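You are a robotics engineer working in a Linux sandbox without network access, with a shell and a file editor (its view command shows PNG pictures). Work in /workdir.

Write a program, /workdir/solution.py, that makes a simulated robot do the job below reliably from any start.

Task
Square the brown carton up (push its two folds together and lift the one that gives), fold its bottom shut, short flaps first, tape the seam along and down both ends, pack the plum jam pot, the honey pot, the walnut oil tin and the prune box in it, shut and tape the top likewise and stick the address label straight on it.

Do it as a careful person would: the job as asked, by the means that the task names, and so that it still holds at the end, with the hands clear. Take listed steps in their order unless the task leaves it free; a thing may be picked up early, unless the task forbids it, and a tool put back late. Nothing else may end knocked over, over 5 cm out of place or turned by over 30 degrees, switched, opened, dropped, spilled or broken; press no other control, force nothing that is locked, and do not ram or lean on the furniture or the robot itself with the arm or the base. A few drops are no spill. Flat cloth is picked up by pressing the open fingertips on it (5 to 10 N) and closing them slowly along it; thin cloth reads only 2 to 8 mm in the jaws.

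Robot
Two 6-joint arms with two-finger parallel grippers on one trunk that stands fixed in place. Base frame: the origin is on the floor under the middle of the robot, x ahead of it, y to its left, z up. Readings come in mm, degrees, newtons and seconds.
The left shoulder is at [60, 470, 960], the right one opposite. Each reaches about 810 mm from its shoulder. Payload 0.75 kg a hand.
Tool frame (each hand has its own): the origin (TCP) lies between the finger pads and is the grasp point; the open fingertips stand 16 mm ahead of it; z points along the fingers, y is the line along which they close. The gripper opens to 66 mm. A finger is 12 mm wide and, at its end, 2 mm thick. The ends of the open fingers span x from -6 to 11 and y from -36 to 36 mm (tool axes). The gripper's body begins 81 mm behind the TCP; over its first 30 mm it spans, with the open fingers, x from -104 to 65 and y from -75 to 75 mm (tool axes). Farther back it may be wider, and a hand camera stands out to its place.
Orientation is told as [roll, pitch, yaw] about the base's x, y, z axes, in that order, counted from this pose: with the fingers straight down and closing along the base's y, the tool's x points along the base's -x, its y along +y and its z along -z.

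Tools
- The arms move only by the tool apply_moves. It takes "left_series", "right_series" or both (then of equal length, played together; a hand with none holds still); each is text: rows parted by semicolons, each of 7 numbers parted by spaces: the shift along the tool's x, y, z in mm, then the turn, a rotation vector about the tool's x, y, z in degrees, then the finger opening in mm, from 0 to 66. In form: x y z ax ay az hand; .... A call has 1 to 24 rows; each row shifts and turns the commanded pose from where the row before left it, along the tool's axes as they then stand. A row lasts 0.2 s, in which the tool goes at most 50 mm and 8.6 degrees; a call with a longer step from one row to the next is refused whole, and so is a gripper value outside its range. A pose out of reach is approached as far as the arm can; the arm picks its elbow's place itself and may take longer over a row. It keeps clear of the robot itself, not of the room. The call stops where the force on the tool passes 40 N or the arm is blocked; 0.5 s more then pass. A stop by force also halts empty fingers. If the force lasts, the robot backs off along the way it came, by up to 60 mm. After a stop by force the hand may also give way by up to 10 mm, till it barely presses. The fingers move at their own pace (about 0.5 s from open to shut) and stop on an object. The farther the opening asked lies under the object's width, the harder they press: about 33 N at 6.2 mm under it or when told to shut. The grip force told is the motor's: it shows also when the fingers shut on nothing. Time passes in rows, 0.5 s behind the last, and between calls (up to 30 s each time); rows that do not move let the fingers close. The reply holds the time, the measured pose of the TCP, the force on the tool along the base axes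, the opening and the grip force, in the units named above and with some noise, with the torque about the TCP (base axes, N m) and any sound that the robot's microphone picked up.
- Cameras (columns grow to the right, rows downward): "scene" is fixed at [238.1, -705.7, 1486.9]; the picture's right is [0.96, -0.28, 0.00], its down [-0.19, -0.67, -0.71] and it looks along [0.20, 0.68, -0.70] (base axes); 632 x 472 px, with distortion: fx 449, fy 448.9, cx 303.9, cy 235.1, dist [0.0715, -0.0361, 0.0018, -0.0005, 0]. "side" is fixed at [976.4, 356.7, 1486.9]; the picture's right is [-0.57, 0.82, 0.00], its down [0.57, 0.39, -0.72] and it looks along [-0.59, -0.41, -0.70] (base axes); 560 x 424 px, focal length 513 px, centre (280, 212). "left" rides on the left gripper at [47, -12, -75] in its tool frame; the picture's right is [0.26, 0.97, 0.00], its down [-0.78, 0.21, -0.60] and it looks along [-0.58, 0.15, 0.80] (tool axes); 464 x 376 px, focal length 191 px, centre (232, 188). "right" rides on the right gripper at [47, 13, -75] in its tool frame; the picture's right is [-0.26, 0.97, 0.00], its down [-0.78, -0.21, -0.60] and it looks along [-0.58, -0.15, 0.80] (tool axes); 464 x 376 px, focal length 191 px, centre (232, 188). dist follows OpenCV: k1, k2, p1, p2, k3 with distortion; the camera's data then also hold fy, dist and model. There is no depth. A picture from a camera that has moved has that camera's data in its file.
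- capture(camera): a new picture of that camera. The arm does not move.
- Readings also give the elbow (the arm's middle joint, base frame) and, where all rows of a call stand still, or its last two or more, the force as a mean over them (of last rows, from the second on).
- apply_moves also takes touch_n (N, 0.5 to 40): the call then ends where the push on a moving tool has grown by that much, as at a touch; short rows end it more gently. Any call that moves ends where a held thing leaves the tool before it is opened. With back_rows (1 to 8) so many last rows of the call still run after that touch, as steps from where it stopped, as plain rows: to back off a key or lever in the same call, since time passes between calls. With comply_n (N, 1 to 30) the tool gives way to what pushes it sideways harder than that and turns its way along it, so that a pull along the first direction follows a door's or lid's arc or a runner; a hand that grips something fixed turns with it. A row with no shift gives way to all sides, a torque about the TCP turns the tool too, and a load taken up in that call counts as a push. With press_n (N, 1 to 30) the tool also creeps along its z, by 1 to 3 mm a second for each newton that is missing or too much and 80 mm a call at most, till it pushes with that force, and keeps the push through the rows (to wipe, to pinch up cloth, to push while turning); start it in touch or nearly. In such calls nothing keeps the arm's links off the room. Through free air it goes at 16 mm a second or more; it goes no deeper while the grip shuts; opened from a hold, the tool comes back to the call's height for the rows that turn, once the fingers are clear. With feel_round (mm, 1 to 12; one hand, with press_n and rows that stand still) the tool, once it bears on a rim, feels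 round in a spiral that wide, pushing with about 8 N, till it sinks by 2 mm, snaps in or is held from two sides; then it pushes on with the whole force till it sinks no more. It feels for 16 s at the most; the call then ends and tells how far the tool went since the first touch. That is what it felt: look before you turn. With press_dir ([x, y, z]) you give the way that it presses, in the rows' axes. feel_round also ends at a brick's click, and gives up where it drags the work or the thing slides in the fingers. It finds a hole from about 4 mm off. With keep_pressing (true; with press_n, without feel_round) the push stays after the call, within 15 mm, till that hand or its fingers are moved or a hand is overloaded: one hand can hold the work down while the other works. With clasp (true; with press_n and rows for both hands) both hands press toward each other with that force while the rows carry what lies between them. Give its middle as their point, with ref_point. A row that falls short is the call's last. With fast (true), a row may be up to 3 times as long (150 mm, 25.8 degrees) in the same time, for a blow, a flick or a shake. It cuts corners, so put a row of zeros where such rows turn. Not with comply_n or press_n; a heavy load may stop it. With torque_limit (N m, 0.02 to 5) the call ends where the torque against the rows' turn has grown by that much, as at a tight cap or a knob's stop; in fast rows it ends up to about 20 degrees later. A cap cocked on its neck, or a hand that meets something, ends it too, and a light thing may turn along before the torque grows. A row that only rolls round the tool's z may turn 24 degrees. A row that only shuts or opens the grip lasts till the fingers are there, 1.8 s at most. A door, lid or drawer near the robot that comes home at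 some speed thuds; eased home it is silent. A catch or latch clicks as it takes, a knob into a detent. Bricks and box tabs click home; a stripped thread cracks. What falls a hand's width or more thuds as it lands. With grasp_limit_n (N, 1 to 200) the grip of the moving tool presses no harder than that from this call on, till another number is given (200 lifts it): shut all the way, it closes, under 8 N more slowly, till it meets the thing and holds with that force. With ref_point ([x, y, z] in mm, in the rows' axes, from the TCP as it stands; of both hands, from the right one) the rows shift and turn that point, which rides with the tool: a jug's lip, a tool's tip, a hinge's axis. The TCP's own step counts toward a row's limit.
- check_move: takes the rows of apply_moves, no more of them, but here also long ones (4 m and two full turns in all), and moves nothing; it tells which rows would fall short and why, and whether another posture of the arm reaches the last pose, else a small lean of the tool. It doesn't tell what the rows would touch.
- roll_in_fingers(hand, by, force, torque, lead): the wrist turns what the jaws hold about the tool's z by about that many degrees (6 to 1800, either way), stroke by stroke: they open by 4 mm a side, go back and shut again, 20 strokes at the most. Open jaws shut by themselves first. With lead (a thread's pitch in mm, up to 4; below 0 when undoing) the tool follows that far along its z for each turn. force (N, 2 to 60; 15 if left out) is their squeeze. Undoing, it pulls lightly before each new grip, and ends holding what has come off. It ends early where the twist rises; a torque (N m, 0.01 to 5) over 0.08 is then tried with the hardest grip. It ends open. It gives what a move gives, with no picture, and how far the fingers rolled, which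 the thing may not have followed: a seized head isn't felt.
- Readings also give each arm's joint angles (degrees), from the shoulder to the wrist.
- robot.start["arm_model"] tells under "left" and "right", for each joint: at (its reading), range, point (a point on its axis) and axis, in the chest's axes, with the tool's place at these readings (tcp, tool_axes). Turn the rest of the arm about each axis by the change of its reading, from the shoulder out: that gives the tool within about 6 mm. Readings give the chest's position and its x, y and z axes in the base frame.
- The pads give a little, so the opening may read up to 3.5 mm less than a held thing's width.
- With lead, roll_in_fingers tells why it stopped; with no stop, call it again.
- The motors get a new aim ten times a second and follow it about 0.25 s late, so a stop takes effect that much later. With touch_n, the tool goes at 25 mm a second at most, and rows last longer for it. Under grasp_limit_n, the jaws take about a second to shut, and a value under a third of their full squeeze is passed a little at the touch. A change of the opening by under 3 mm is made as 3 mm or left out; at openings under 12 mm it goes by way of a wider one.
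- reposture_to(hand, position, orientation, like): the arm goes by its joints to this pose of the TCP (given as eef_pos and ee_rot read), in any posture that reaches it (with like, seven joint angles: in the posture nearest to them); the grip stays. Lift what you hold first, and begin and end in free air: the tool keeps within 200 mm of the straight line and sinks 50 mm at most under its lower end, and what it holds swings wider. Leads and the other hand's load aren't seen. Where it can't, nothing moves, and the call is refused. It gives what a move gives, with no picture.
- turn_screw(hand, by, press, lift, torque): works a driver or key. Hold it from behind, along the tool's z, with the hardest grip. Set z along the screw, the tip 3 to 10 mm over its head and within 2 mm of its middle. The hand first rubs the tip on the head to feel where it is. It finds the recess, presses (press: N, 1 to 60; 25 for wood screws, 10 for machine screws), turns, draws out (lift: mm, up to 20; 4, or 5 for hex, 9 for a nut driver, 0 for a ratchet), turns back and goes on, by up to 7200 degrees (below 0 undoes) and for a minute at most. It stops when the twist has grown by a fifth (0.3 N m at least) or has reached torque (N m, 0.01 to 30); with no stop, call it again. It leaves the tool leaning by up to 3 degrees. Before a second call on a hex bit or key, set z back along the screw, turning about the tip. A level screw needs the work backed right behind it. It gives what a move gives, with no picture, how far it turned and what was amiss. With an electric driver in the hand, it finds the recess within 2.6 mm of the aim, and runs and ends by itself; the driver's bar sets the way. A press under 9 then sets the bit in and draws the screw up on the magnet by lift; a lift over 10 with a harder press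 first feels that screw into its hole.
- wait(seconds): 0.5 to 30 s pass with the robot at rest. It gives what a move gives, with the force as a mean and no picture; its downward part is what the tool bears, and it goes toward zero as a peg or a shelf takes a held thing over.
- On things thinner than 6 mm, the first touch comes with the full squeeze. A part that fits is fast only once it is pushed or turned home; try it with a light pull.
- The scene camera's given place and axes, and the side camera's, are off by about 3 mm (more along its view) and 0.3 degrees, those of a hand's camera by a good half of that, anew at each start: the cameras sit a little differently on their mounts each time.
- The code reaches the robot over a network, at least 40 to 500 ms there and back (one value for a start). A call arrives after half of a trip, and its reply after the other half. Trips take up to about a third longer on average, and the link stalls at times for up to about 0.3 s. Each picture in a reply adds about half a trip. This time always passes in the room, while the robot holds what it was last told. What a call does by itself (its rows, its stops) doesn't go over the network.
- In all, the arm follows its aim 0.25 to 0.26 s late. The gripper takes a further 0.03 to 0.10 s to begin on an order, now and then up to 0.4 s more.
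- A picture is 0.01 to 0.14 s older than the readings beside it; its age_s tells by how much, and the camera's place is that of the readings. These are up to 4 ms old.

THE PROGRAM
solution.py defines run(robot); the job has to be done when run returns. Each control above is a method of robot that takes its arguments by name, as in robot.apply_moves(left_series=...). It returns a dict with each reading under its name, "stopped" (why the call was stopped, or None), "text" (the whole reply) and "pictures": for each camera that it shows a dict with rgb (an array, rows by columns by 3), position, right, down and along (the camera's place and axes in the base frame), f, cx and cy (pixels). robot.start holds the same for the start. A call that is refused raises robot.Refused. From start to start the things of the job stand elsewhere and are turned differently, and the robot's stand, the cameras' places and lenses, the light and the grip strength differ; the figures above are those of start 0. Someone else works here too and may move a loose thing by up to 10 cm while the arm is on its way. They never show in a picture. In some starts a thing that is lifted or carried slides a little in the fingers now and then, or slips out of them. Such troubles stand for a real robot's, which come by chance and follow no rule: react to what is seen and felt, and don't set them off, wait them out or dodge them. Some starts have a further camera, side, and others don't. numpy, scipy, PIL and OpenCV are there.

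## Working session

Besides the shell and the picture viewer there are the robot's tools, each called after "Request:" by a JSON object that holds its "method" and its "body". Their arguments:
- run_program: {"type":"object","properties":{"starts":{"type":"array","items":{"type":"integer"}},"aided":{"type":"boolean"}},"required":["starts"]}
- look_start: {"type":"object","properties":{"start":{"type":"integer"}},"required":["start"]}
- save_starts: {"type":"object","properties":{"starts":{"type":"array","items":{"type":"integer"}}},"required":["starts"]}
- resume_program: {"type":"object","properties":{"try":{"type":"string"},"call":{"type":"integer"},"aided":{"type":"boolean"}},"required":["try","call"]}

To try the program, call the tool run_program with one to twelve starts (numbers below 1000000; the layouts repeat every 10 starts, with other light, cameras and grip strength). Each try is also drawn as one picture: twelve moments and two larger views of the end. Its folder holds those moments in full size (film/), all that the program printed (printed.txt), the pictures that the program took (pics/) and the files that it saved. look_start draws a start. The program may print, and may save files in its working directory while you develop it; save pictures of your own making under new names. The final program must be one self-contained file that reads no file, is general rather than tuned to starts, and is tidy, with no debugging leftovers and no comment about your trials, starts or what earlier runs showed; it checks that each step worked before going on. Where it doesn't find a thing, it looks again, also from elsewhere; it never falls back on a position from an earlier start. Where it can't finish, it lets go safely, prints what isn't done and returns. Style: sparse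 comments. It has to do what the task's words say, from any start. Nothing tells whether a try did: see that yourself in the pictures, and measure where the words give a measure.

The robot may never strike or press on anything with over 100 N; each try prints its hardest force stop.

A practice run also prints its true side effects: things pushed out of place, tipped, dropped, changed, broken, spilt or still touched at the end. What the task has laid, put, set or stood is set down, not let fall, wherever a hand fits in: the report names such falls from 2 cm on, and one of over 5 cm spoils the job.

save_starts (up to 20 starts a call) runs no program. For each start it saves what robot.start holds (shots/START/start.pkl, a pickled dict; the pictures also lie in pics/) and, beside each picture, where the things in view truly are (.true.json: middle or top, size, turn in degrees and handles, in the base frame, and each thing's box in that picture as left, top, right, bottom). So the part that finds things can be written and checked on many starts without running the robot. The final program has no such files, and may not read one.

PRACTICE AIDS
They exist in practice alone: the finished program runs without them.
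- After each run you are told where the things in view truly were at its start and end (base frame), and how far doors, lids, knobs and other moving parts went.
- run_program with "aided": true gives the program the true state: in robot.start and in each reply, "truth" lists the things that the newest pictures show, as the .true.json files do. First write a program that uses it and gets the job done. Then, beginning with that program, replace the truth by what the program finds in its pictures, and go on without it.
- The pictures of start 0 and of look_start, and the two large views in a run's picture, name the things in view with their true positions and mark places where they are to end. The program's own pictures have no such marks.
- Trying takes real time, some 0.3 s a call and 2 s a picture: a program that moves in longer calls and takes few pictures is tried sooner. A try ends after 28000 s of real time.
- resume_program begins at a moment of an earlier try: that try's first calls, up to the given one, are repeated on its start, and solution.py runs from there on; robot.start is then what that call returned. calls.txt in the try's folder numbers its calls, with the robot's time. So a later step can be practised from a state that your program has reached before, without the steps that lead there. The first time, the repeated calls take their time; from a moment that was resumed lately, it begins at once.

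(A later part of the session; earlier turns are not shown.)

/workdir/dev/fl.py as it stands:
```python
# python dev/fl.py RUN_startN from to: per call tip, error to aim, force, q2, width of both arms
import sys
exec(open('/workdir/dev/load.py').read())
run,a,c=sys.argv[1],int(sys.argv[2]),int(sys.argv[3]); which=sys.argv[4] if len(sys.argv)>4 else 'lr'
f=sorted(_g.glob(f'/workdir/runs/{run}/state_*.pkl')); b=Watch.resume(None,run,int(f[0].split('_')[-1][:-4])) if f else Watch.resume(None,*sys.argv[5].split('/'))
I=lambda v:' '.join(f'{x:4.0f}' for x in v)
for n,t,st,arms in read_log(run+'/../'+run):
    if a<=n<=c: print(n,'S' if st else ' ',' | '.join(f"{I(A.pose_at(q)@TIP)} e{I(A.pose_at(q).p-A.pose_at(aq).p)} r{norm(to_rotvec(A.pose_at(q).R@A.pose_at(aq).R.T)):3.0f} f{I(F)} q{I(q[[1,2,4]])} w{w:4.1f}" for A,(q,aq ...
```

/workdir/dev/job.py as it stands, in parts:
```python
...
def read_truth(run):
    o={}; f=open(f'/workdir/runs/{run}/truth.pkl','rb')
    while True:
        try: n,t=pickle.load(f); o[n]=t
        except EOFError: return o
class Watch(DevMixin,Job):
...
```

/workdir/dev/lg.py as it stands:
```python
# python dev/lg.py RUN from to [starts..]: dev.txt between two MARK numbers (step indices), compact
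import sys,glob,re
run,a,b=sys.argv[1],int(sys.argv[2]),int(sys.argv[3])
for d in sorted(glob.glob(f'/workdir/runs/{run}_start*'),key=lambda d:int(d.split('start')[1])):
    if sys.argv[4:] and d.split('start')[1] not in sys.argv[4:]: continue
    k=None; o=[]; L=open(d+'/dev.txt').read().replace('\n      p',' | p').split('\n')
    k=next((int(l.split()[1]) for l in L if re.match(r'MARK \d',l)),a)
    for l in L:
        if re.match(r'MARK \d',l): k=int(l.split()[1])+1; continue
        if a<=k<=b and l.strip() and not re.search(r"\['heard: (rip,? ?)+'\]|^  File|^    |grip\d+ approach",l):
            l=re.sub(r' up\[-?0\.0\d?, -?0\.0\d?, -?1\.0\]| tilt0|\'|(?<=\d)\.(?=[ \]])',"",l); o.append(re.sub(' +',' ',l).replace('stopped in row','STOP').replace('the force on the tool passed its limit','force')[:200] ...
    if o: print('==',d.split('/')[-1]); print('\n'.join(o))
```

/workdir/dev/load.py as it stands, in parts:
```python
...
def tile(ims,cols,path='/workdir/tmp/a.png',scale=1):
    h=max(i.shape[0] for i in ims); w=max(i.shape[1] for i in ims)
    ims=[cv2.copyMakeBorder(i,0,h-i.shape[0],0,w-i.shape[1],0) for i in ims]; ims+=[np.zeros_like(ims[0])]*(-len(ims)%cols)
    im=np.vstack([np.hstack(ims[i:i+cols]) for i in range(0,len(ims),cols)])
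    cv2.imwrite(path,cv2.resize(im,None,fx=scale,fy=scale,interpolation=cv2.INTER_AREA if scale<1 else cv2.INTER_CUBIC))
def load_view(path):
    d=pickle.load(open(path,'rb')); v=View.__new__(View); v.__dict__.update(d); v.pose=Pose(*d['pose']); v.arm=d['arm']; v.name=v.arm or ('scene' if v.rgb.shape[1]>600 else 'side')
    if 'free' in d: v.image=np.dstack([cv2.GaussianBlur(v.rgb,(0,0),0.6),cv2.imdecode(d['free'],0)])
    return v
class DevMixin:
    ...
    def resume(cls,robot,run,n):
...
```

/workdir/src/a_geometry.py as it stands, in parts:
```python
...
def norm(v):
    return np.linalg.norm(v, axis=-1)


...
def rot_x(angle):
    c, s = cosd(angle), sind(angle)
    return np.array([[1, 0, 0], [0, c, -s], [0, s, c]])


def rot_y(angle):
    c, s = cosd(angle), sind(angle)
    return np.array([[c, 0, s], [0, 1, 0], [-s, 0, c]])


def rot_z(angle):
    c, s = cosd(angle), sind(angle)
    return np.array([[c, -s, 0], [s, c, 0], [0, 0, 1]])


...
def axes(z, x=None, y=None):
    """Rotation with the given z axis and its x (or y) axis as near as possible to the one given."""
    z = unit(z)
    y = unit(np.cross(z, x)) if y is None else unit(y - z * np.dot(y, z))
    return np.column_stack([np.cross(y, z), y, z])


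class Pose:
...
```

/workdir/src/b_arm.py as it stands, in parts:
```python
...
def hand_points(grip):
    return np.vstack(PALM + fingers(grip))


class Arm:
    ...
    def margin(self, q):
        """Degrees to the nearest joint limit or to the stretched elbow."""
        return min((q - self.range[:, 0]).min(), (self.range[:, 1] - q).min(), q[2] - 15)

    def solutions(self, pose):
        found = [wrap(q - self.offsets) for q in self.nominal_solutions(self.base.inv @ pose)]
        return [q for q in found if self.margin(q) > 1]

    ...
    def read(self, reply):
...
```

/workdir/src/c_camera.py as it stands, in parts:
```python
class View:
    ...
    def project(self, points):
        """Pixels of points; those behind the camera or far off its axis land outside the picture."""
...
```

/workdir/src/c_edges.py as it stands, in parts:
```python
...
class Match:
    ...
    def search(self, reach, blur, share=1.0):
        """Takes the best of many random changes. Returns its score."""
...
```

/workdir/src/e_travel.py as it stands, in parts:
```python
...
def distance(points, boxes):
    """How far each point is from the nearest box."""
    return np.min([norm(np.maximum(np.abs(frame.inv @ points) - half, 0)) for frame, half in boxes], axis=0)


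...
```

View /workdir/tmp/a.png

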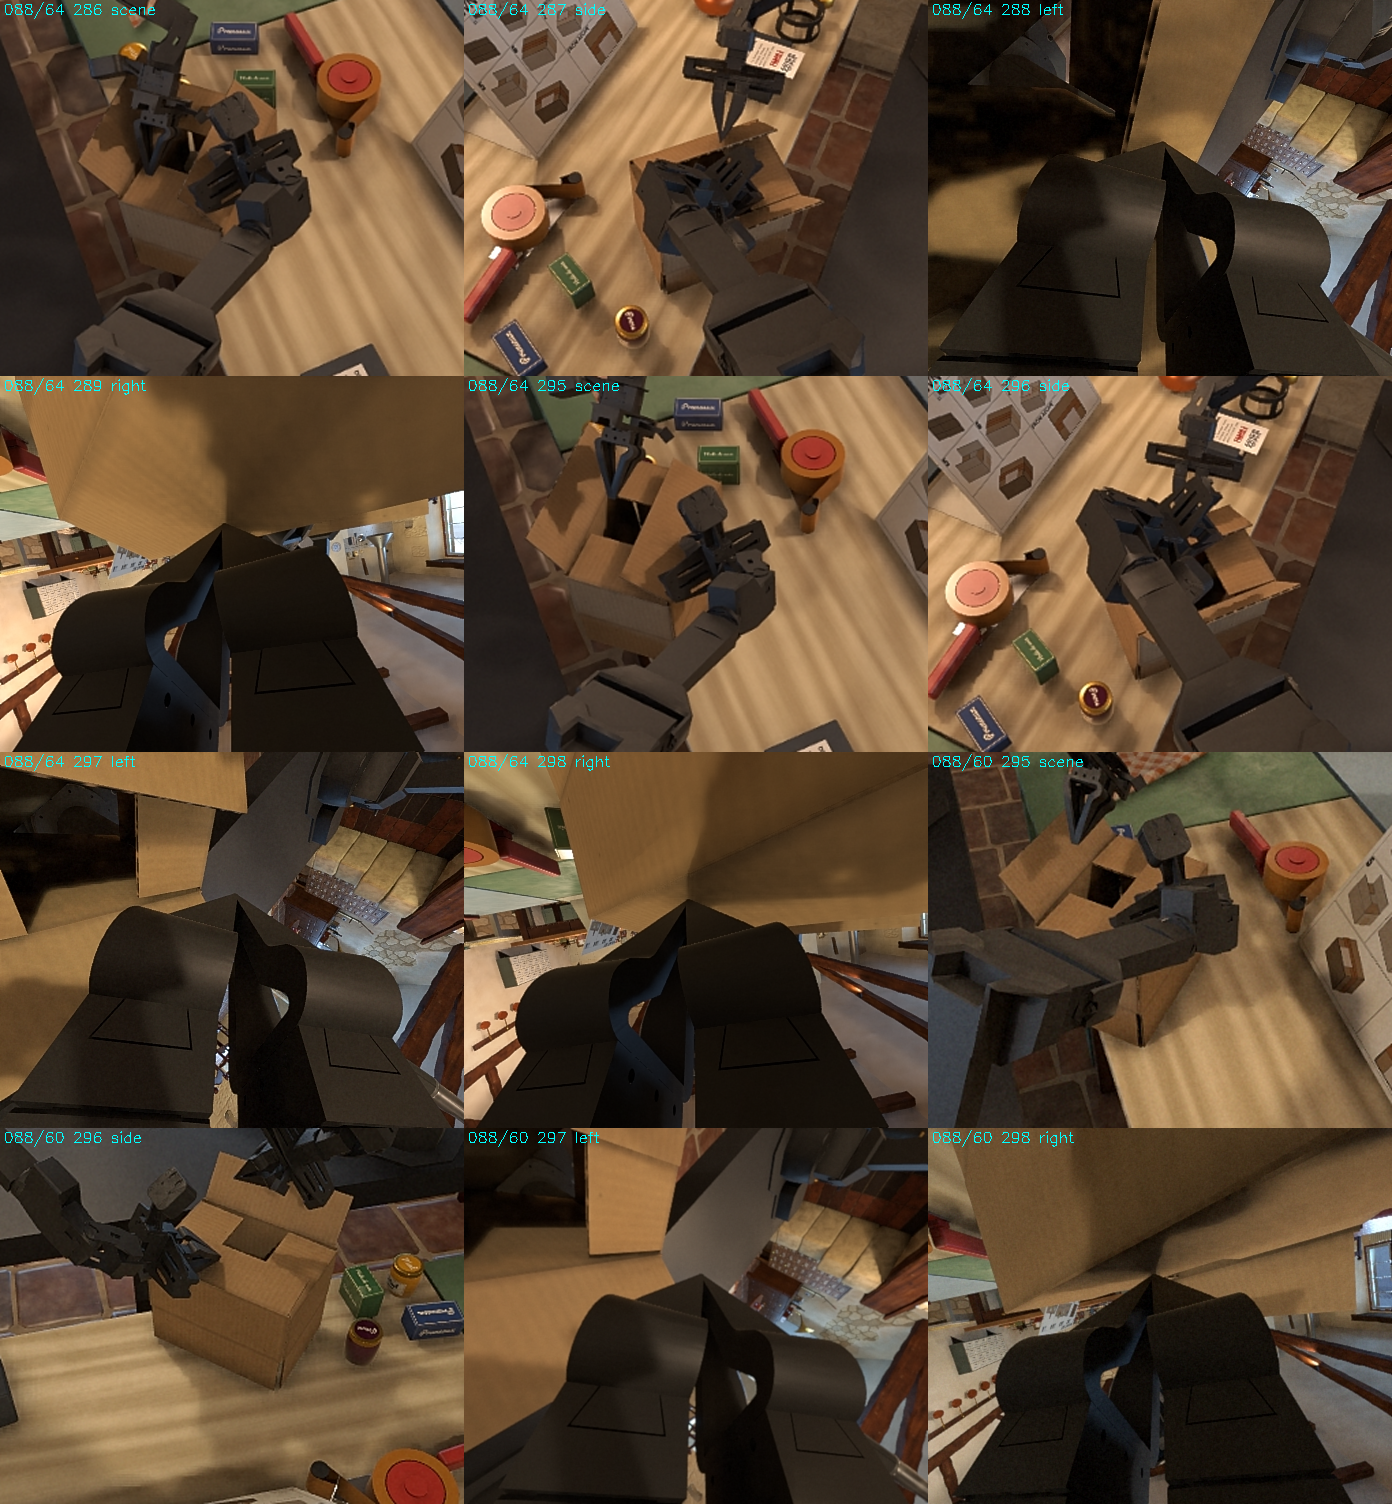

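```bash
cd /workdir; cat > dev/qs.py <<'EOF'
import sys,glob,re,collections
D=collections.defaultdict(list)
for run in sys.argv[1:]:
  for d in sorted(glob.glob(f'/workdir/runs/{run}_start*')):
    t=open(d+'/dev.txt').read(); side='align side' in t and not re.search('align side.*False',t); k=0
    for l in t.split('\n'):
        if re.match(r'MARK \d',l): k=int(l.split()[1])+1
        m=re.match(r'L(\d+) (\S+) (UNSEEN )?q([\d./]+) n(\d+)',l)
        if m:
            q=[float(x) for x in m[4].split('/')]; w=re.search(r'worst(\d+)',l)
            D[k,m[2]].append((q[0],q[-1] if len(q)>1 else None,int(w[1]) if w else -1,d.split('start')[1]+('' if side else '*'),m[1]))
for k,v in D.items():
    v.sort(key=lambda e:e[0]); print(k,len(v),f'med{v[len(v)//2][0]:.2f}',' '.join(f"[{s}/{n} {a:.2f}{'' if b is None else f'>{b:.2f}'} w{w}]" for a,b,w,s,n in v if a<0.47 or w>14))
EOF
python dev/qs.py 088; grep -L 'align side' runs/088_start*/dev.txt
```

```text
(1, 'hold_flat:54') 12 med0.74 
(1, 'hold_flat:62') 12 med0.75 
(1, 'raise_flap:91') 12 med0.56 
(1, 'raise_flap:96') 12 med0.68 
(1, 'take_flap:37') 24 med0.65 [68/194 0.38>0.38 w6] [64/193 0.44>0.44 w10] [66/197 0.45 w15] [67/192 0.45 w13] [61/189 0.59 w17] [65/194 0.65 w27]
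(1, 'open_sleeve:114') 12 med0.62 [61/135 0.60 w21]
(1, 'open_sleeve:125') 12 med0.69 [63/169 0.62 w15]
(1, 'open_sleeve:127') 12 med0.65 [63/178 0.60 w18]
(1, 'stand_up:147') 12 med0.56 [68/188 0.43>0.44 w7] [65/188 0.69 w28]
(1, 'squeeze:160') 12 med0.58 [69/212 0.52 w18] [65/212 0.68 w15]
(1, 'make_square:173') 12 med0.58 
(2, 'fold_short_flaps:74') 12 med0.59 
(2, 'fold_short_flaps:79') 12 med0.58 
(2, 'fold_first_flap:112') 12 med0.60 
(2, 'fold_first_flap:116') 12 med0.59 [64/289 0.46 w8]
(2, 'fold_first_flap:121') 12 med0.59 [64/298 0.39>0.40 w38] [72/295 0.49 w27]
(2, 'fold_second_flap:130') 12 med0.53 [72/317 0.14>0.21 w118] [64/320 0.17>0.27 w175] [67/320 0.45 w3]
(2, 'hold_seam:143') 12 med0.54 [64/332 0.17>0.34 w270] [72/329 0.22>0.38 w190]
(3, 'tape_far_end:104') 11 med0.48 [72/385 0.08>0.07 w304] [64/388 0.13>0.36 w334] [69/389 0.42>0.42 w3] [70/388 0.43>0.43 w2]
(3, 'come_to_ends:52') 11 med0.61 [64/426 0.12>0.24 w334] [72/423 0.12>0.23 w303]
(4, 'come_to_ends:52') 9 med0.65 
(4, 'roll_over:87') 9 med0.64 [60/447 0.57 w24]
(4, 'roll_over:101') 9 med0.64 [63/456 0.42>0.42 w3]
(5, 'spread:56') 19 med0.62 [63/490 0.46 w4] [69/490 0.46 w2]
(5, 'spread:61') 19 med0.58 [60/510 0.28>0.55 w3] [70/510 0.28>0.54 w4]
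(5, 'come_to_ends:52') 9 med0.54 
(5, 'centre:79') 9 med0.23 [70/631 0.20>0.56 w4] [70/540 0.21>0.57 w4] [70/563 0.21>0.57 w4] [70/655 0.23>0.57 w4] [70/715 0.23>0.56 w4] [70/739 0.24>0.56 w4]
(5, 'lower_in:32') 21 med0.60 
(5, 'pack:70') 21 med0.60 
(6, 'fold_short_flaps:74') 4 med0.59 
(6, 'fold_short_flaps:79') 4 med0.60 
(6, 'fold_first_flap:112') 4 med0.63 
(6, 'fold_first_flap:116') 4 med0.59 [66/696 0.42>0.42 w5]
(6, 'fold_first_flap:121') 4 med0.61 
(6, 'fold_second_flap:130') 4 med0.53 
(6, 'hold_seam:143') 4 med0.59 
(7, 'tape_far_end:104') 4 med0.54 
(7, 'come_to_ends:52') 6 med0.67 
(8, 'bring_label:48') 3 med0.62 
(8, 'check_label:72') 3 med0.70 
(6, 'come_to_ends:52') 2 med0.54 
(6, 'centre:79') 2 med0.56 
(7, 'centre:79') 2 med0.32 [70/1147 0.30>0.68 w3] [70/1125 0.32>0.69 w2]
(7, 'press_seam:145') 1 med0.68 
```

```bash
cd /workdir; for d in shots/*; do ls $d/pics | grep -c side.png | tr '\n' ' '; done; echo; grep -L 'align side' runs/08[4-8]_start*/dev.txt runs/079*/dev.txt | head; ls runs/088_start60 | grep -v '^v0\|^look\|^state'; ls runs/088_start60/pics | head -5; du -sh runs; df -h . | tail -1
```

```text
1 1 1 1 1 1 1 1 1 1 1 1 1 1 1 1 1 1 1 1 1 1 
arms.pkl
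calls.txt
dev.txt
film
film.png
log.pkl
pics
printed.txt
solution.py
truth.pkl
000_left.json
000_left.png
000_right.json
000_right.png
000_scene.json
7.7G	runs
/dev/vda        252G  9.7G   72G  12% /
```

```bash
cd /workdir; python dev/lg.py 088 5 5 61 63 65 67 | grep -v 'out of reach' | grep -v '^L.*\(spread\|lower_in\|pack:70\)' | cut -c1-240; cat runs/088_start61/printed.txt | tail -20 | cut -c1-400
```

```text
== 088_start61
MARK - pack 501
S505 close_in:131 plum jam pot [364.9 395 740 ] -0 err[0.6, 0.8, 0.0] yaw0.0
 grip511 pack:55 l w50.6
 >> 513 STOP 16 (left hand): the held thing left the tool; the comma [heard: thud]
FALSE518 pack [plum jam pot]
MARK - pack 518
FAILED pack the goods at 518: KeyError(plum jam pot) File "/workdir/src/a_geometry.py", line 26, in persist
 MOVED 519 plum jam pot [363.0, 393.0, 771.0] [364.0, 178.0, 765.0] 90
== 088_start63
MARK - pack 506
S510 close_in:131 plum jam pot [412.5 250.3 740 ] 0 err[-0.3, -0.2, 0.0] yaw0.0
 grip516 pack:55 l w51.1
 MOVED 532 plum jam pot [426.0, 3.0, 946.0] [425.0, 5.0, 774.0] 0
MARK - pack 536
S540 close_in:131 honey pot [391.4 359.4 740 ] 0 err[0.3, -0.4, 0.0] yaw0.0
 grip546 pack:55 l w50.6
 >> 548 STOP 6 (left hand): the held thing left the tool; the comman []
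FALSE553 pack [honey pot]
MARK - pack 553
FAILED pack the goods at 553: KeyError(honey pot) File "/workdir/src/a_geometry.py", line 26, in persist
 MOVED 554 honey pot [384.0, 364.0, 771.0] [332.0, 377.0, 771.0] 0
== 088_start65
MARK - pack 506
S510 close_in:131 plum jam pot [411 237.8 740 ] 0 err[0.2, -0.8, 0.0] yaw0.0
 grip516 pack:55 l w51.2
 MOVED 532 plum jam pot [434.0, -1.0, 949.0] [431.0, 1.0, 774.0] 0
MARK - pack 536
S540 close_in:131 honey pot [353.5 328.1 740 ] 0 err[0.2, -0.2, 0.0] yaw0.0
 grip546 pack:55 l w51.2
 MOVED 562 honey pot [369.0, 53.0, 948.0] [365.0, 58.0, 774.0] 0
MARK - pack 566
S570 close_in:131 walnut oil tin [546.2 285.5 740 ] -13 err[-0.3, -0.8, 0.0] yaw0.0
 grip576 pack:55 l w39.4
 >> 578 STOP 9 (left hand): the held thing left the tool; the comman []
FALSE583 pack [walnut oil tin]
MARK - pack 583
FAILED pack the goods at 583: KeyError(walnut oil tin) File "/workdir/src/a_geometry.py", line 26, in persist
 MOVED 584 walnut oil tin [554.0, 285.0, 770.0] [525.0, 256.0, 760.0] 90
== 088_start67
MARK - pack 507
S511 close_in:131 plum jam pot [362.3 233.8 740 ] -0 err[0.2, 0.2, 0.0] yaw0.0
 grip517 pack:55 l w52.7
 MOVED 533 plum jam pot [428.0, 9.0, 944.0] [427.0, 11.0, 774.0] 0
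MARK - pack 537
S541 close_in:131 honey pot [415.4 340.1 740 ] 0 err[-0.9, -0.4, 0.0] yaw0.0
 grip547 pack:55 l w0.0
FALSE549 pack [honey pot]
MARK - pack 549
FAILED pack the goods at 549: KeyError(honey pot) File "/workdir/src/a_geometry.py", line 26, in persist
 MOVED 550 honey pot [412.0, 340.0, 771.0] [405.0, 248.0, 771.0] 0
FAILED pack the goods at 518: KeyError('plum jam pot')
```

```bash
cd /workdir; cat > tmp/c1.py <<'EOF'
exec(open('/workdir/dev/load.py').read())
ims=[]
for run,ns,p in (('088_start61',(519,520,521),(364,178,765)),('088_start65',(584,585,586),(525,256,760)),('088_start63',(554,555,556),(332,377,771))):
    for n in ns:
        v=load_view(f'runs/{run}/v{n:04d}.pkl'); c=v.project(vec(*p)); h=int(110*v.lens[0,0]/norm(v.pose.p-p))
        ims.append(cv2.resize(cv2.getRectSubPix(v.rgb[:,:,::-1].copy(),(2*h,2*h),tuple(map(float,c))),(330,330),interpolation=cv2.INTER_CUBIC))
for run,n in (('088_start63',540),('088_start65',570),('088_start60',12)):
    import glob
    f=[f for f in sorted(glob.glob(f'runs/{run}/v*.pkl')) if int(f[-8:-4])>=n][0]
    v=load_view(f); ims.append(cv2.resize(v.rgb[:,:,::-1].copy(),(407,330))[:,40:370])
tile(ims,4)
EOF
python tmp/c1.py; cat shots/0/pics/000_side.true.json | python -c "
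import json,sys
for t in json.load(sys.stdin)['things']:
    if 'carton' not in t['name']: print({k:v for k,v in t.items() if k!='box'})" | cut -c1-220
```

```text
{'name': 'plum jam pot', 'centre': [469.0, 216.0, 771.0], 'size': [52.0, 52.0, 62.0], 'yaw': -115.0, 'tilt': 0, 'foot_top_z': [740.0, 802.0]}
{'name': 'honey pot', 'centre': [355.0, 342.0, 771.0], 'size': [52.0, 52.0, 62.0], 'yaw': 12.0, 'tilt': 0, 'foot_top_z': [740.0, 802.0]}
{'name': 'walnut oil tin', 'centre': [372.0, 255.0, 770.0], 'size': [40.0, 70.0, 60.0], 'yaw': -86.0, 'tilt': 0, 'foot_top_z': [740.0, 800.0]}
{'name': 'prune box', 'centre': [448.0, 350.0, 760.0], 'size': [45.0, 85.0, 40.0], 'yaw': 174.0, 'tilt': 0, 'foot_top_z': [740.0, 780.0]}
{'name': 'address label', 'centre': [397.0, -390.0, 815.0], 'size': [76.0, 114.0, 0.0], 'yaw': -80.0, 'tilt': 0, 'foot_top_z': [814.0, 816.0]}
{'name': 'red tape gun', 'centre': [702.0, 214.0, 769.0], 'size': [307.0, 125.0, 58.0], 'yaw': -85.0, 'tilt': 0, 'foot_top_z': [740.0, 798.0], 'handles': [[676.0, 305.0, 769.0]]}
```

View /workdir/tmp/a.png

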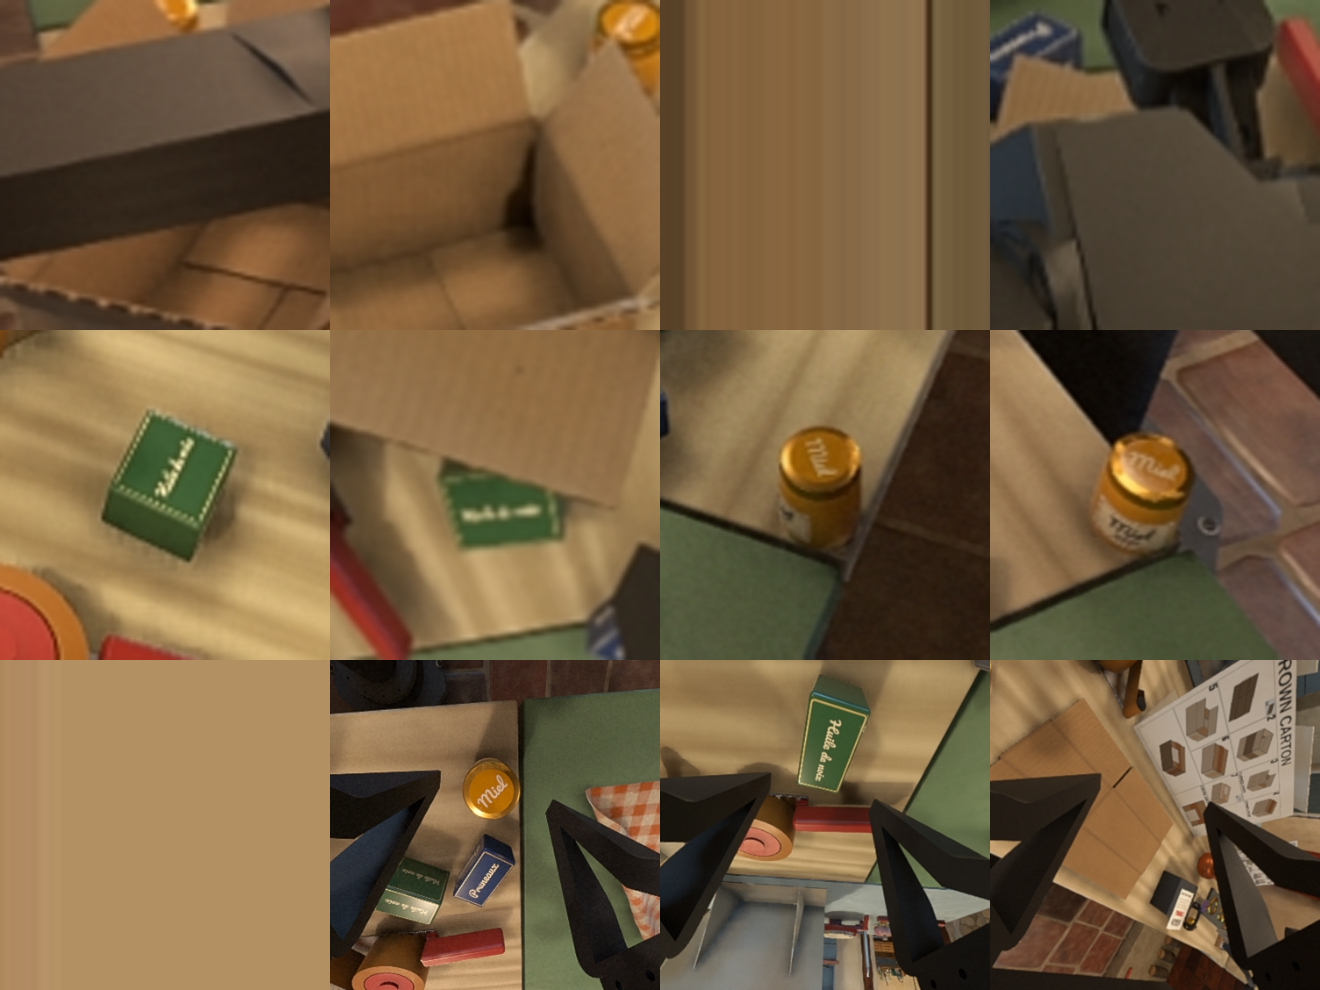

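```bash
cd /workdir; grep -n 'tape gun\|take_gun\|return_gun\|MOVED.*gun\|FAILED' runs/088_start70/dev.txt runs/088_start68/dev.txt | cut -c1-200 | sed 's/runs.088_start//'; cat > tmp/g1.py <<'EOF'
exec(open('/workdir/dev/load.py').read())
import glob
for d in sorted(glob.glob('runs/088_start*')):
    T=read_truth(d[5:]); o=[]
    for n,t in T.items():
        g=t.get('red tape gun')
        if g and g['tilt']<2 and g['centre'][2]<772 and (not o or norm(vec(*g['centre'])-o[-1][1])>3 or abs(g['yaw']-o[-1][2])>2): o.append((n,g['centre'],g['yaw']))
    print(d[-2:],[(n,int(c[0]),int(c[1]),int(y)) for n,c,y in o])
EOF
python tmp/g1.py
```

```text
70/dev.txt:9:   tape gun [666.9  70.  769. ] 95 err[0.3, -1.9, 0.0] yaw-0.2
70/dev.txt:60:MARK - take_gun 332
70/dev.txt:61:S337 find:117 tape gun [667.5  71.2 769. ] 95 err[0.9, -0.8, 0.0] yaw-0.3
70/dev.txt:62:S344 close_in:131 tape gun [666.8  71.7 769. ] 95 err[0.1, -0.3, 0.0] yaw-0.4
70/dev.txt:63:   grip350 take_gun:59 l w22.4
70/dev.txt:89:MARK - return_gun 406
70/dev.txt:90:H407 return_gun:122 [183.9  31.7   2.5] g-36.3 w23.3 roller[176.   -1.2  60.3] TRUE [183.4  31.9   2.2] [ -0.  -35.9  -7.3] roller[194.4  -1.5  47.3]
70/dev.txt:92:S418 return_gun:130 tape gun [657.4  69.5 769. ] 101 err[1.8, -1.0, 0.0] yaw0.1
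70/dev.txt:353:MARK - take_gun 1009
70/dev.txt:354:S1013 find:117 tape gun [655.1  70.4 769. ] 100 err[-0.5, -0.1, 0.0] yaw-0.7
70/dev.txt:355:S1016 close_in:131 tape gun [657.   70.4 769. ] 101 err[1.4, -0.1, 0.0] yaw-0.2
70/dev.txt:356:   grip1022 take_gun:59 l w23.3
70/dev.txt:377:MARK - return_gun 1079
70/dev.txt:378:H1080 return_gun:122 [186.8  32.6  -3.1] g-44.4 w22.3 roller[177.8  -2.3  74.8] TRUE [185.2  32.7  -2.9] [ -2.3 -45.1  -3.2] roller[188.9  -3.6  68.4]
70/dev.txt:379:S1089 return_gun:130 tape gun [668.2  75.2 769. ] 99 err[0.6, -0.5, 0.0] yaw-0.1
70/dev.txt:421:MARK - take_gun 1157
70/dev.txt:422:S1160 find:117 tape gun [668.5  74.6 769. ] 99 err[0.9, -1.1, 0.0] yaw-0.3
70/dev.txt:423:S1163 close_in:131 tape gun [669.4  74.9 769. ] 99 err[1.8, -0.9, 0.0] yaw0.0
70/dev.txt:424:   grip1169 take_gun:59 l w0.0
70/dev.txt:425:FALSE1171 take_gun []
70/dev.txt:426:MARK - take_gun 1171
70/dev.txt:427:   MOVED 1174 red tape gun [693.0, 220.0, 769.0] [718.0, 210.0, 769.0] 0
70/dev.txt:428:S1174 find:117 tape gun [672.9  70.3 769. ] 91 err[0.7, -1.0, 0.0] yaw-0.1
70/dev.txt:429:FAILED tape the top at 1174: Failure('the left hand cannot reach so far')   File "/workdir/dev/job.py", line 95, in f
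70/dev.txt:431:  File "/workdir/src/i_tape.py", line 55, in take_gun
70/dev.txt:432:    grasp = self.close_in(left, 'tape gun', self.gun_routes, wrist=1)[1]
68/dev.txt:9:   tape gun [652.   79.1 769. ] 87 err[0.4, -1.4, 0.0] yaw-0.4
68/dev.txt:60:MARK - take_gun 333
68/dev.txt:61:S338 find:117 tape gun [653.4  78.8 769. ] 87 err[1.8, -1.7, 0.0] yaw0.1
68/dev.txt:62:FAILED tape the bottom at 338: Failure('the left hand cannot reach so far')   File "/workdir/dev/job.py", line 95, in f
68/dev.txt:64:  File "/workdir/src/i_tape.py", line 55, in take_gun
68/dev.txt:65:    grasp = self.close_in(left, 'tape gun', self.gun_routes, wrist=1)[1]
60 [(5, 702, 214, -85), (414, 679, 213, -80)]
61 [(5, 677, 211, -90), (410, 665, 211, -88)]
62 [(5, 677, 211, -90), (411, 665, 210, -87)]
63 [(5, 677, 211, -90), (414, 664, 214, -85)]
64 [(5, 677, 211, -90), (414, 659, 213, -86)]
65 [(5, 697, 223, -85), (413, 681, 222, -87)]
66 [(5, 683, 228, -89), (417, 677, 228, -88)]
67 [(5, 689, 220, -89), (415, 666, 223, -85)]
68 [(5, 703, 218, -93)]
69 [(5, 677, 216, -85), (416, 669, 214, -83)]
70 [(5, 702, 214, -85), (414, 677, 215, -79), (1019, 680, 214, -81), (1087, 693, 220, -81), (1165, 704, 212, -83), (1169, 717, 208, -88), (1170, 723, 207, -92), (1171, 718, 210, -89)]
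72 [(5, 677, 211, -90), (411, 671, 212, -87)]
```

```bash
cd /workdir; for s in 70 60 62; do python dev/lg.py 088 5 5 $s | grep spread | head -4 | sed 's/q0.*| p/p/'; done; python dev/fl.py 088_start70 490 506;  echo; python dev/fl.py 088_start62 490 506
```

```text
L471 spread:56 p[395.8 31.6 792.4] az50.0 sh88 fb=90 bb=90 lb=90 rb=90
L486 spread:61 p[393.9 31.7 792.3] az50.6 sh88 fb=90 bb=90 lt=-38 lb=90 rt=-37 rb=90
L495 spread:56 p[394 31.7 792.3] az50.6 sh88 fb=90 bb=90 lt=-38 lb=90 rt=-37 rb=90
L510 spread:61 p[355.4 54.7 792.5] az43.3 sh88 ft=-33 fb=90 bt=-20 bb=90 lt=-38 lb=90 rt=-37 rb=90
L471 spread:56 p[396 30.5 792.4] az50.5 sh88 fb=90 bb=90 lb=90 rb=90
L486 spread:61 p[392.7 31.7 792.3] az51.1 sh88 fb=90 bb=90 lt=-38 lb=90 rt=-37 rb=90
L495 spread:56 p[392.7 31.6 792.3] az51.0 sh88 fb=90 bb=90 lt=-38 lb=90 rt=-37 rb=90
L510 spread:61 p[355.7 62.1 792.5] az53.0 sh88 ft=-29 fb=90 bt=-12 bb=90 lt=-38 lb=90 rt=-37 rb=90
L463 spread:56 p[400.6 26.5 792.4] az52.3 sh88 fb=90 bb=90 lb=90 rb=90
L478 spread:61 p[398 25.5 792.3] az52.5 sh88 fb=90 bb=90 lt=-38 lb=90 rt=-37 rb=90
L487 spread:56 p[397.9 25.5 792.3] az52.4 sh88 fb=90 bb=90 lt=-38 lb=90 rt=-37 rb=90
L502 spread:61 p[394.7 27.5 792.3] az52.3 sh88 ft=-39 fb=90 bt=-37 bb=90 lt=-38 lb=90 rt=-37 rb=90
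490    328   83  924 e  -5    5  -19 r  1 f  -1    1    3 q  13   98   52 w65.8 |  445  -34  985 e  -1    0   -7 r  1 f -11  -11   -3 q  27   67   61 w66.0
491    328   83  924 e  -5    5  -19 r  1 f  -1    1    3 q  13   98   52 w65.8 |  455  -12  943 e  -1   -0   -6 r  1 f -12  -12   -3 q  33   65   57 w66.0
496    327   82  878 e  -5    5  -17 r  1 f   0   -2    5 q  17  102   44 w65.8 |  457  -15  897 e  -2    1   -4 r  1 f   2    2    4 q  35   71   49 w66.0
497    324   85  871 e  -4    5  -17 r  1 f   6   -8   -1 q  17  104   43 w65.8 |  461  -18  890 e  -2    1   -4 r  1 f   2    3    5 q  36   71   48 w66.0
498    315   89  883 e  -5    5  -17 r  1 f   7  -10   -5 q  14  105   44 w65.8 |  473  -28  890 e  -2   -0   -6 r  1 f -14  -12   -2 q  36   71   49 w66.0
499    309   95  883 e  -6    5  -18 r  1 f   8  -12   -3 q  13  107   44 w66.0 |  480  -33  893 e  -1   -1   -6 r  1 f -12   -8   -2 q  36   70   50 w66.0
500    304  102  884 e  -4    6  -20 r  1 f   9  -12   -4 q  12  109   43 w66.0 |  483  -35  892 e  -6    4   -7 r  1 f -17   -9   -2 q  37   68   51 w66.0
501    295  110  883 e  -3    7  -20 r  1 f  12  -14   -4 q  10  112   42 w66.0 |  484  -34  890 e -17   16   -7 r  2 f -20   -6   -1 q  38   68   52 w66.0
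502    288  115  879 e  -1    7  -19 r  1 f  12  -14   -4 q   9  114   41 w66.0 |  495  -43  883 e -23   23   -9 r  3 f -22   -4   -1 q  39   67   52 w66.0
503    280  122  873 e   0    8  -18 r  1 f  13  -13   -1 q   8  117   39 w66.0 |  511  -59  876 e -18   18   -9 r  2 f -18   -4    1 q  40   66   52 w66.0
504    274  125  868 e   1    7  -13 r  2 f   6   -4    8 q   7  119   37 w66.0 |  527  -74  866 e  -8    7  -10 r  2 f -13   -4    4 q  41   66   52 w66.0
505    260  130  841 e  -7    7  -24 r  1 f   0   -1    6 q  10  121   34 w66.0 |  535  -89  849 e   2  -12  -17 r  2 f   3    3    5 q  42   68   50 w66.0
506    287  108  925 e -10    3  -18 r  1 f   1   -2   -7 q   5  108   50 w65.8 |  494  -45  942 e  -0   -1   -7 r  1 f   1    1   -8 q  35   63   58 w66.0

490    320   84  887 e   1    3   -3 r  1 f   8  -13   -3 q  16  102   46 w65.9 |  478  -31  894 e  -2   -1   -3 r  1 f -13  -10   -2 q  37   69   52 w65.9
491    313   88  886 e  -0    3   -4 r  1 f   8  -13   -2 q  14  104   46 w65.9 |  488  -37  892 e   1   -4   -5 r  1 f -15  -10   -1 q  38   67   53 w65.9
492    306   96  887 e   2    3   -4 r  1 f  10  -15   -3 q  13  107   45 w65.9 |  489  -37  893 e  -4    2   -5 r  1 f -18   -8   -1 q  38   66   54 w65.9
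493    298  103  885 e   4    3   -3 r  1 f  10  -11   -5 q  11  109   44 w65.9 |  491  -37  892 e -15   12   -3 r  2 f -18   -5    1 q  38   66   54 w65.9
494    289  110  881 e   5    4   -2 r  1 f  12  -16   -2 q  10  112   42 w65.9 |  505  -48  884 e -17   16   -4 r  2 f -18   -4    2 q  40   65   54 w65.9
495    281  115  875 e   6    4    1 r  1 f  11  -11    4 q   9  115   40 w65.9 |  514  -55  874 e -20   20   -8 r  2 f -19   -4    3 q  42   64   55 w65.9
496    271  120  860 e   3    5   -2 r  1 f   4   -1    8 q  10  118   38 w65.9 |  527  -70  865 e -15   12   -9 r  2 f -15   -3    4 q  43   64   55 w65.9
497    267  123  848 e   2    5   -4 r  1 f   3   -3    9 q  10  119   36 w65.9 |  532  -74  856 e -12    8   -9 r  2 f -12   -4    6 q  44   64   54 w65.9
498    296  100  940 e  -3    0   -3 r  1 f  -1   -1   -7 q   7  104   54 w65.9 |  499  -47  944 e  -1   -1   -5 r  1 f   2    2   -6 q  36   61   62 w65.9
503    297  100  942 e  -2   -0   -1 r  1 f   0   -0   -5 q   7  103   54 w65.9 |  441 -192 1004 e   1   -2   -6 r  1 f  14    5   -0 q  16   88   78 w65.9
504    373   67 1045 e   0   -0   -4 r  1 f  -8   10   -5 q   8   86   56 w65.9 |  440 -192 1005 e  -0   -2   -5 r  1 f  11    4   -1 q  16   88   78 w65.9
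505    533  258  960 e   0    1   -4 r  1 f -13    7   -3 q  21   79   64 w65.9 |  439 -192 1006 e  -1   -1   -4 r  1 f  10    4   -2 q  16   88   78 w65.9
506    566  257  847 e  -4    2   -3 r  0 f   2   -1    4 q  33   81   49 w65.9 |  440 -192 1006 e  -0   -2   -4 r  1 f   8    3   -1 q  16   88   78 w65.9
```

```bash
cd /workdir; grep -h '>>' runs/088_start{60,61,62,63,65,66,67,69,70}/dev.txt | grep -v 'heard' | cut -c1-260 | awk '{k=$3$4$5$6$7$8$9$10; if(c[k]++<3)print}' | head -20; for s in 60 61 62 63 65 66 67 69 70; do echo $s $(grep -h '>>' runs/088_start$s/dev.txt | grep -v "None \['heard[^']*'\]" | awk '{print $2 ($3=="None"?"o":"S")}' | head -30); done; python dev/fl.py 088_start70 407 424 l; python dev/fl.py 088_start60 404 424 l
```

```text
  >> 414 None ["left hand out of reach, approached as far as the arm can: row 1 (row 1: the arm can't take that pose from this"]
  >> 547 None ["right hand out of reach, approached as far as the arm can: row 1 (row 1: the arm would meet the robot's body; "]
  >> 548 None ["right hand out of reach, approached as far as the arm can: row 2 (row 2: the arm would meet the robot's body; "]
  >> 549 None ["right hand out of reach, approached as far as the arm can: row 1 (row 1: the arm would meet the robot's body; "]
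  >> 554 stopped in row 6 (right hand): the force on the tool passed its limit  []
  >> 804 None ["left hand out of reach, approached as far as the arm can: row 1 (row 1: the arm can't take that pose from this"]
  >> 548 stopped in row 6 (left hand): the held thing left the tool; the comman []
  >> 578 stopped in row 9 (left hand): the held thing left the tool; the comman []
  >> 414 None ["left hand out of reach, approached as far as the arm can: row 1 (row 1: the arm can't take that pose from this"]
60 414o 547o 548o 549o 550o 551o 552o 553o 554S 890o 892o 894o 896o
61 513S
62 804o
63 548S
65 578S
66
67
69
70 414o 526o 527o 528o 529o 530o 531o 532o 533o 534o 535o 549o 550o 551o 552o 553o 554o 555o 556o 557o 558o 617o 618o 619o 620o 621o 622o 623o 624o 625o
408    657  246  876 e  -2    1    0 r  2 f -20    4   -3 q  53   46   68 w21.8
409    657  245  814 e  -2   -0   -2 r  2 f  -3    1    0 q  57   50   62 w21.8
410    661  244  793 e   1   -2    6 r  3 f -18    4    3 q  60   49   60 w21.8
411    660  245  771 e   1   -1    6 r  3 f   2    0    3 q  62   50   58 w21.8
412    660  245  763 e   1   -1    6 r  3 f   2    0    3 q  62   50   57 w21.8
413    659  246  758 e   1   -1    8 r  3 f -14    3   14 q  63   50   57 w21.8
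414    659  246  756 e   1   -1    7 r  3 f   8   -1   -1 q  63   51   57 w44.7
415    659  246  756 e   0    0    0 r  0 f  11   -1   -2 q  63   51   57 w44.7
416    658  249  748 e   0    2   -2 r  2 f  -6    1    3 q  63   52   55 w44.7
417    641  281  816 e  -7   -1  -11 r  1 f  19   -3   -6 q  51   62   59 w44.7
419    641  280  818 e  -7   -1  -10 r  1 f  14   -3   -6 q  51   62   59 w44.7
420    641  281  818 e  -7    0  -10 r  1 f  12   -2   -6 q  51   62   59 w44.7
421    641  281  818 e  -7    0   -9 r  1 f  12   -1   -6 q  51   62   59 w44.7
422    640  282  818 e  -8    0  -10 r  1 f  10   -2   -6 q  51   62   59 w44.7
423    640  282  819 e  -8    1   -9 r  1 f   1   -1   -4 q  51   62   60 w15.6
424    478  168  877 e  -4    2   -9 r  2 f  -1    1   -2 q  50   58   96 w15.6
405    571  256 1107 e   2    3   -5 r  2 f   6   -1  -10 q  19   77   68 w23.1
406    570  256 1108 e   1    3   -4 r  2 f   5   -0   -9 q  19   77   68 w23.1
408    658  243  878 e   0    0    1 r  2 f -21    4   -3 q  53   46   68 w21.7
409    659  244  818 e   1    1    1 r  2 f   0    0    1 q  57   49   62 w21.7
410    658  242  794 e   1   -0    7 r  3 f   2    1    5 q  59   50   59 w21.8
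411    659  244  770 e   1    1    3 r  3 f   3    1   -0 q  62   50   58 w21.8
412    660  243  767 e   3    1    7 r  3 f   1    1    3 q  62   50   57 w21.7
413    658  244  760 e   2    1    9 r  3 f  -2    2   14 q  63   50   57 w21.7
414    658  244  760 e   2    1    9 r  3 f  -6    1    1 q  63   50   57 w44.7
415    658  244  760 e   0    0    0 r  0 f  -6    1    0 q  63   50   57 w44.7
416    657  243  749 e   0    0   -2 r  2 f  -7    2    3 q  62   53   53 w44.7
417    639  275  816 e  -7   -2  -13 r  1 f  16   -2   -7 q  51   62   58 w44.7
419    638  275  816 e  -7   -2  -13 r  1 f  14   -2   -6 q  51   62   58 w44.7
420    639  275  817 e  -7   -2  -12 r  1 f  13   -2   -6 q  51   62   58 w44.7
421    638  275  817 e  -7   -2  -12 r  1 f  12   -2   -6 q  51   62   58 w44.7
422    638  275  818 e  -7   -2  -11 r  1 f  11   -2   -5 q  51   62   58 w44.7
423    638  276  817 e  -8   -1  -13 r  1 f  18   -2   -6 q  51   63   58 w15.7
424    471  166  873 e  -6    1  -13 r  2 f  18   -6   -7 q  50   61   95 w15.7
```

```bash
cd /workdir; grep -n '^ *41[45]\b' runs/088_start70/calls.txt | cut -c1-600; head -3 runs/088_start70/calls.txt | cut -c1-300; grep -B3 -A2 '>> 804' runs/088_start62/dev.txt | cut -c1-200; grep -B3 '>> 890' runs/088_start60/dev.txt | cut -c1-200;  python dev/fl.py 088_start62 800 812 l; grep -rh "out of reach" runs/0[0-7]*/printed.txt | grep -o "(row [0-9]*: .*" | cut -c1-330 | sed 's/[0-9]\+/N/g' | sort | uniq -c | sort -rn | head -8
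```

```text
414:414 739.9 s apply_moves
415:415 741.1 s apply_moves
1 4.0 s apply_moves
2 7.2 s apply_moves
3 8.6 s wait
  >> 795 None ['heard: snap']
MARK - return_gun 796
H797 return_gun:122 [183.3  32.   -0.7] g-42.6 w22.4 roller[177.1  -0.3  56.3] TRUE [183.8  32.4  -3.6] [ -2.3 -41.5  -4.5] roller[189.7   1.1  46. ]
  >> 804 None ["left hand out of reach, approached as far as the arm can: row 1 (row 1: the arm can't take that pose from this"]
S808 return_gun:130 tape gun [627.3  66.6 769. ] 94 err[2.7, -2.3, 0.0] yaw0.6
L817 come_to_ends:52 q0.70 n101 err[-1.5, -1.2, 0.3] yaw0.5 tilt0 sh-1.3  worst5 
MARK 7 tape the top real2213 cpu52 878
S882 find:117 label [ 397.3 -388.9  815. ] 10 err[-0.7, -0.4, 0.0] yaw0.3
S887 close_in:131 label [ 398.5 -390.9  815. ] 10 err[0.5, -2.4, 0.0] yaw0.3
  >> 890 None ["right hand out of reach, approached as far as the arm can: row 3 (row 3: the arm would meet the robot's body; "]
800    652  239  794 e   1   -2    5 r  2 f -17    2    3 q  62   47   66 w21.7
801    652  240  777 e   3   -2    7 r  4 f   6    1    2 q  64   48   64 w21.9
802    650  242  768 e   3   -2    8 r  4 f   5   -0    3 q  64   49   63 w21.7
803    649  242  764 e   2   -1   11 r  3 f -10    3   15 q  64   49   63 w21.7
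804    649  242  764 e   2   -1   12 r  4 f -12    1    2 q  64   49   63 w44.6
805    649  242  764 e   0    0    0 r  0 f -11    1    2 q  64   49   63 w44.6
806    649  245  748 e   2    2   -5 r  2 f -19    2    5 q  65   50   60 w44.6
807    637  286  813 e  -4    2  -14 r  1 f  22   -1   -7 q  54   58   65 w44.6
809    636  286  813 e  -5    2  -13 r  1 f  19   -1   -6 q  54   59   65 w44.6
810    637  286  814 e  -5    2  -12 r  1 f  18   -1   -6 q  54   59   65 w44.6
811    637  287  815 e  -5    3  -12 r  1 f  15   -1   -5 q  54   59   65 w44.6
812    636  286  815 e  -6    3  -12 r  1 f   6   -1   -5 q  54   59   66 w15.8
      4 (row N: the arm would meet the robot's body; s"]
      2 (row N: the arm would meet the robot's body; "]
      1 (row N: the arm can't take that pose from this posture; short by N.N mm and N.N degrees)"]
```

```bash
cd /workdir; cat > tmp/g2.py <<'EOF'
exec(open('/workdir/dev/load.py').read())
for run,p,yaw in (('088_start68',(653.4,78.8),87),('088_start70',(667,71),95),('088_start70',(672.9,70.3),91),('088_start62',(627,71),90)):
    f=sorted(_g.glob(f'/workdir/runs/{run}/state_*.pkl'),key=lambda f:int(f.split('_')[-1][:-4])); b=Watch.resume(None,run,int(f[0].split('_')[-1][:-4])); L=b.left; L.grip=44
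    gun=Pose((*p,769),rot_z(yaw-90)@axes(-Z,x=Y)); b.things.pop('tape gun'); b.things.pop('carton'); print(run,p,yaw,L.offsets, L.range[[1,2,4]].tolist())
    for slant in (36,29,22):
        o=[]
        for lean in (12,18,21,24,27,30,33):
            P=gun@Pose((182,33.5,-1),rot_x(-lean)@rot_y(-slant)@rot_z(180)); q=[q for q in L.solutions(P) if q[4]>0]
            o.append(f"{lean}:"+(f"q1={q[0][1]:.0f} q2={q[0][2]:.0f} m{L.margin(q[0]):.0f} c{distance(P@hand_points(44),b.boxes).min():.0f}" if q else '-'))
        print(' ',slant,' | '.join(o))
EOF
python tmp/g2.py; python dev/fl.py 088_start70 1163 1171 l; python dev/fl.py 088_start70 344 352 l
```

```text
088_start68 (653.4, 78.8) 87 [ 0.5 -0.1 -0.1 -1.5 -1.3 -1. ] [[-104.0, 70.0], [2.0, 178.0], [-105.0, 126.0]]
  36 12:- | 18:- | 21:- | 24:q1=68 q2=41 m2 c18 | 27:q1=66 q2=46 m4 c14 | 30:q1=64 q2=51 m6 c9 | 33:q1=63 q2=54 m7 c4
  29 12:- | 18:- | 21:q1=68 q2=38 m2 c21 | 24:q1=65 q2=44 m5 c17 | 27:q1=63 q2=49 m7 c13 | 30:q1=62 q2=53 m8 c10 | 33:q1=61 q2=57 m9 c8
  22 12:- | 18:- | 21:q1=67 q2=38 m3 c25 | 24:q1=64 q2=45 m6 c20 | 27:q1=62 q2=50 m8 c15 | 30:q1=60 q2=54 m10 c10 | 33:q1=59 q2=58 m11 c5
088_start70 (667, 71) 95 [ 0.4  0.3  0.2 -2.  -1.   0.1] [[-104.0, 70.0], [2.0, 178.0], [-105.0, 126.0]]
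  36 12:- | 18:q1=64 q2=47 m6 c97 | 21:q1=63 q2=52 m7 c94 | 24:q1=61 q2=56 m9 c91 | 27:q1=60 q2=59 m10 c88 | 30:q1=59 q2=62 m11 c84 | 33:q1=58 q2=65 m12 c81
  29 12:- | 18:q1=64 q2=47 m6 c95 | 21:q1=62 q2=51 m8 c92 | 24:q1=60 q2=56 m10 c88 | 27:q1=59 q2=59 m11 c83 | 30:q1=57 q2=62 m13 c78 | 33:q1=57 q2=65 m13 c75
  22 12:- | 18:q1=64 q2=45 m6 c95 | 21:q1=61 q2=50 m9 c91 | 24:q1=60 q2=54 m10 c85 | 27:q1=58 q2=58 m12 c80 | 30:q1=57 q2=62 m13 c75 | 33:q1=56 q2=65 m14 c70
088_start70 (672.9, 70.3) 91 [ 0.4  0.3  0.2 -2.  -1.   0.1] [[-104.0, 70.0], [2.0, 178.0], [-105.0, 126.0]]
  36 12:- | 18:- | 21:- | 24:q1=69 q2=40 m1 c112 | 27:q1=67 q2=45 m3 c108 | 30:q1=65 q2=49 m5 c105 | 33:q1=64 q2=53 m6 c102
  29 12:- | 18:- | 21:- | 24:q1=67 q2=41 m3 c107 | 27:q1=65 q2=47 m5 c103 | 30:q1=63 q2=51 m7 c99 | 33:q1=62 q2=55 m8 c95
  22 12:- | 18:- | 21:- | 24:q1=66 q2=41 m4 c104 | 27:q1=64 q2=46 m6 c99 | 30:q1=62 q2=51 m8 c94 | 33:q1=61 q2=55 m9 c90
088_start62 (627, 71) 90 [-0.1  0.  -0.8  0.1  0.6 -4.7] [[-104.0, 70.0], [2.0, 178.0], [-105.0, 126.0]]
  36 12:q1=64 q2=48 m6 c12 | 18:q1=60 q2=57 m10 c7 | 21:q1=58 q2=61 m12 c4 | 24:q1=57 q2=64 m13 c2 | 27:q1=56 q2=67 m14 c1 | 30:q1=55 q2=70 m15 c0 | 33:q1=55 q2=72 m15 c0
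  29 12:q1=63 q2=48 m7 c12 | 18:q1=58 q2=57 m12 c7 | 21:q1=57 q2=61 m13 c4 | 24:q1=56 q2=65 m14 c2 | 27:q1=54 q2=68 m16 c1 | 30:q1=53 q2=71 m17 c0 | 33:q1=53 q2=74 m17 c0
  22 12:q1=62 q2=46 m8 c12 | 18:q1=58 q2=56 m12 c6 | 21:q1=56 q2=61 m14 c4 | 24:q1=55 q2=64 m15 c3 | 27:q1=53 q2=68 m17 c0 | 30:q1=52 q2=71 m18 c0 | 33:q1=52 q2=74 m18 c0
1164    682  258  796 e   9    1   25 r  3 f -15    3    6 q  55   61   44 w43.7
1165    694  253  796 e  16    4   37 r  4 f -15    5   11 q  57   56   44 w43.5
1166    696  252  797 e  23    4   50 r  5 f   8    2   16 q  57   58   42 w42.8
1167    696  253  797 e  23    5   49 r  5 f   9    1   16 q  57   58   42 w42.8
1168    696  253  797 e  23    5   50 r  6 f  10   -0   14 q  57   58   42 w42.8
1169    689  246  789 e  17   -1   42 r  4 f  -1    1   10 q  57   59   42 w 0.0
1170    685  246  780 e  13   -2   33 r  4 f   3    0    7 q  57   59   42 w45.1
1171    657  277  846 e   5   -3   23 r  3 f  17   -2   -7 q  44   71   45 w44.9
345    682  254  766 e  -2    0   -5 r  1 f -16    2    5 q  61   52   50 w44.0
346    686  247  755 e  -2    2   -4 r  1 f -17    3    5 q  64   49   50 w44.0
347    688  247  756 e  -1    3   -6 r  1 f -18    3    4 q  64   48   50 w44.0
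348    689  244  761 e  -0    2   -3 r  0 f -10    1   -1 q  64   47   51 w44.0
349    687  244  757 e  -2    2   -5 r  1 f  18   -2   -6 q  64   48   50 w44.0
350    687  243  759 e  -2    0   -4 r  1 f   8   -1   -1 q  64   48   50 w22.4
351    599  274  934 e   4   -3  -25 r  1 f  20   -3   -8 q  29   79   54 w21.8
352    591  276  950 e  -3   -1   -9 r  1 f   9   -3  -11 q  27   80   56 w21.8
```

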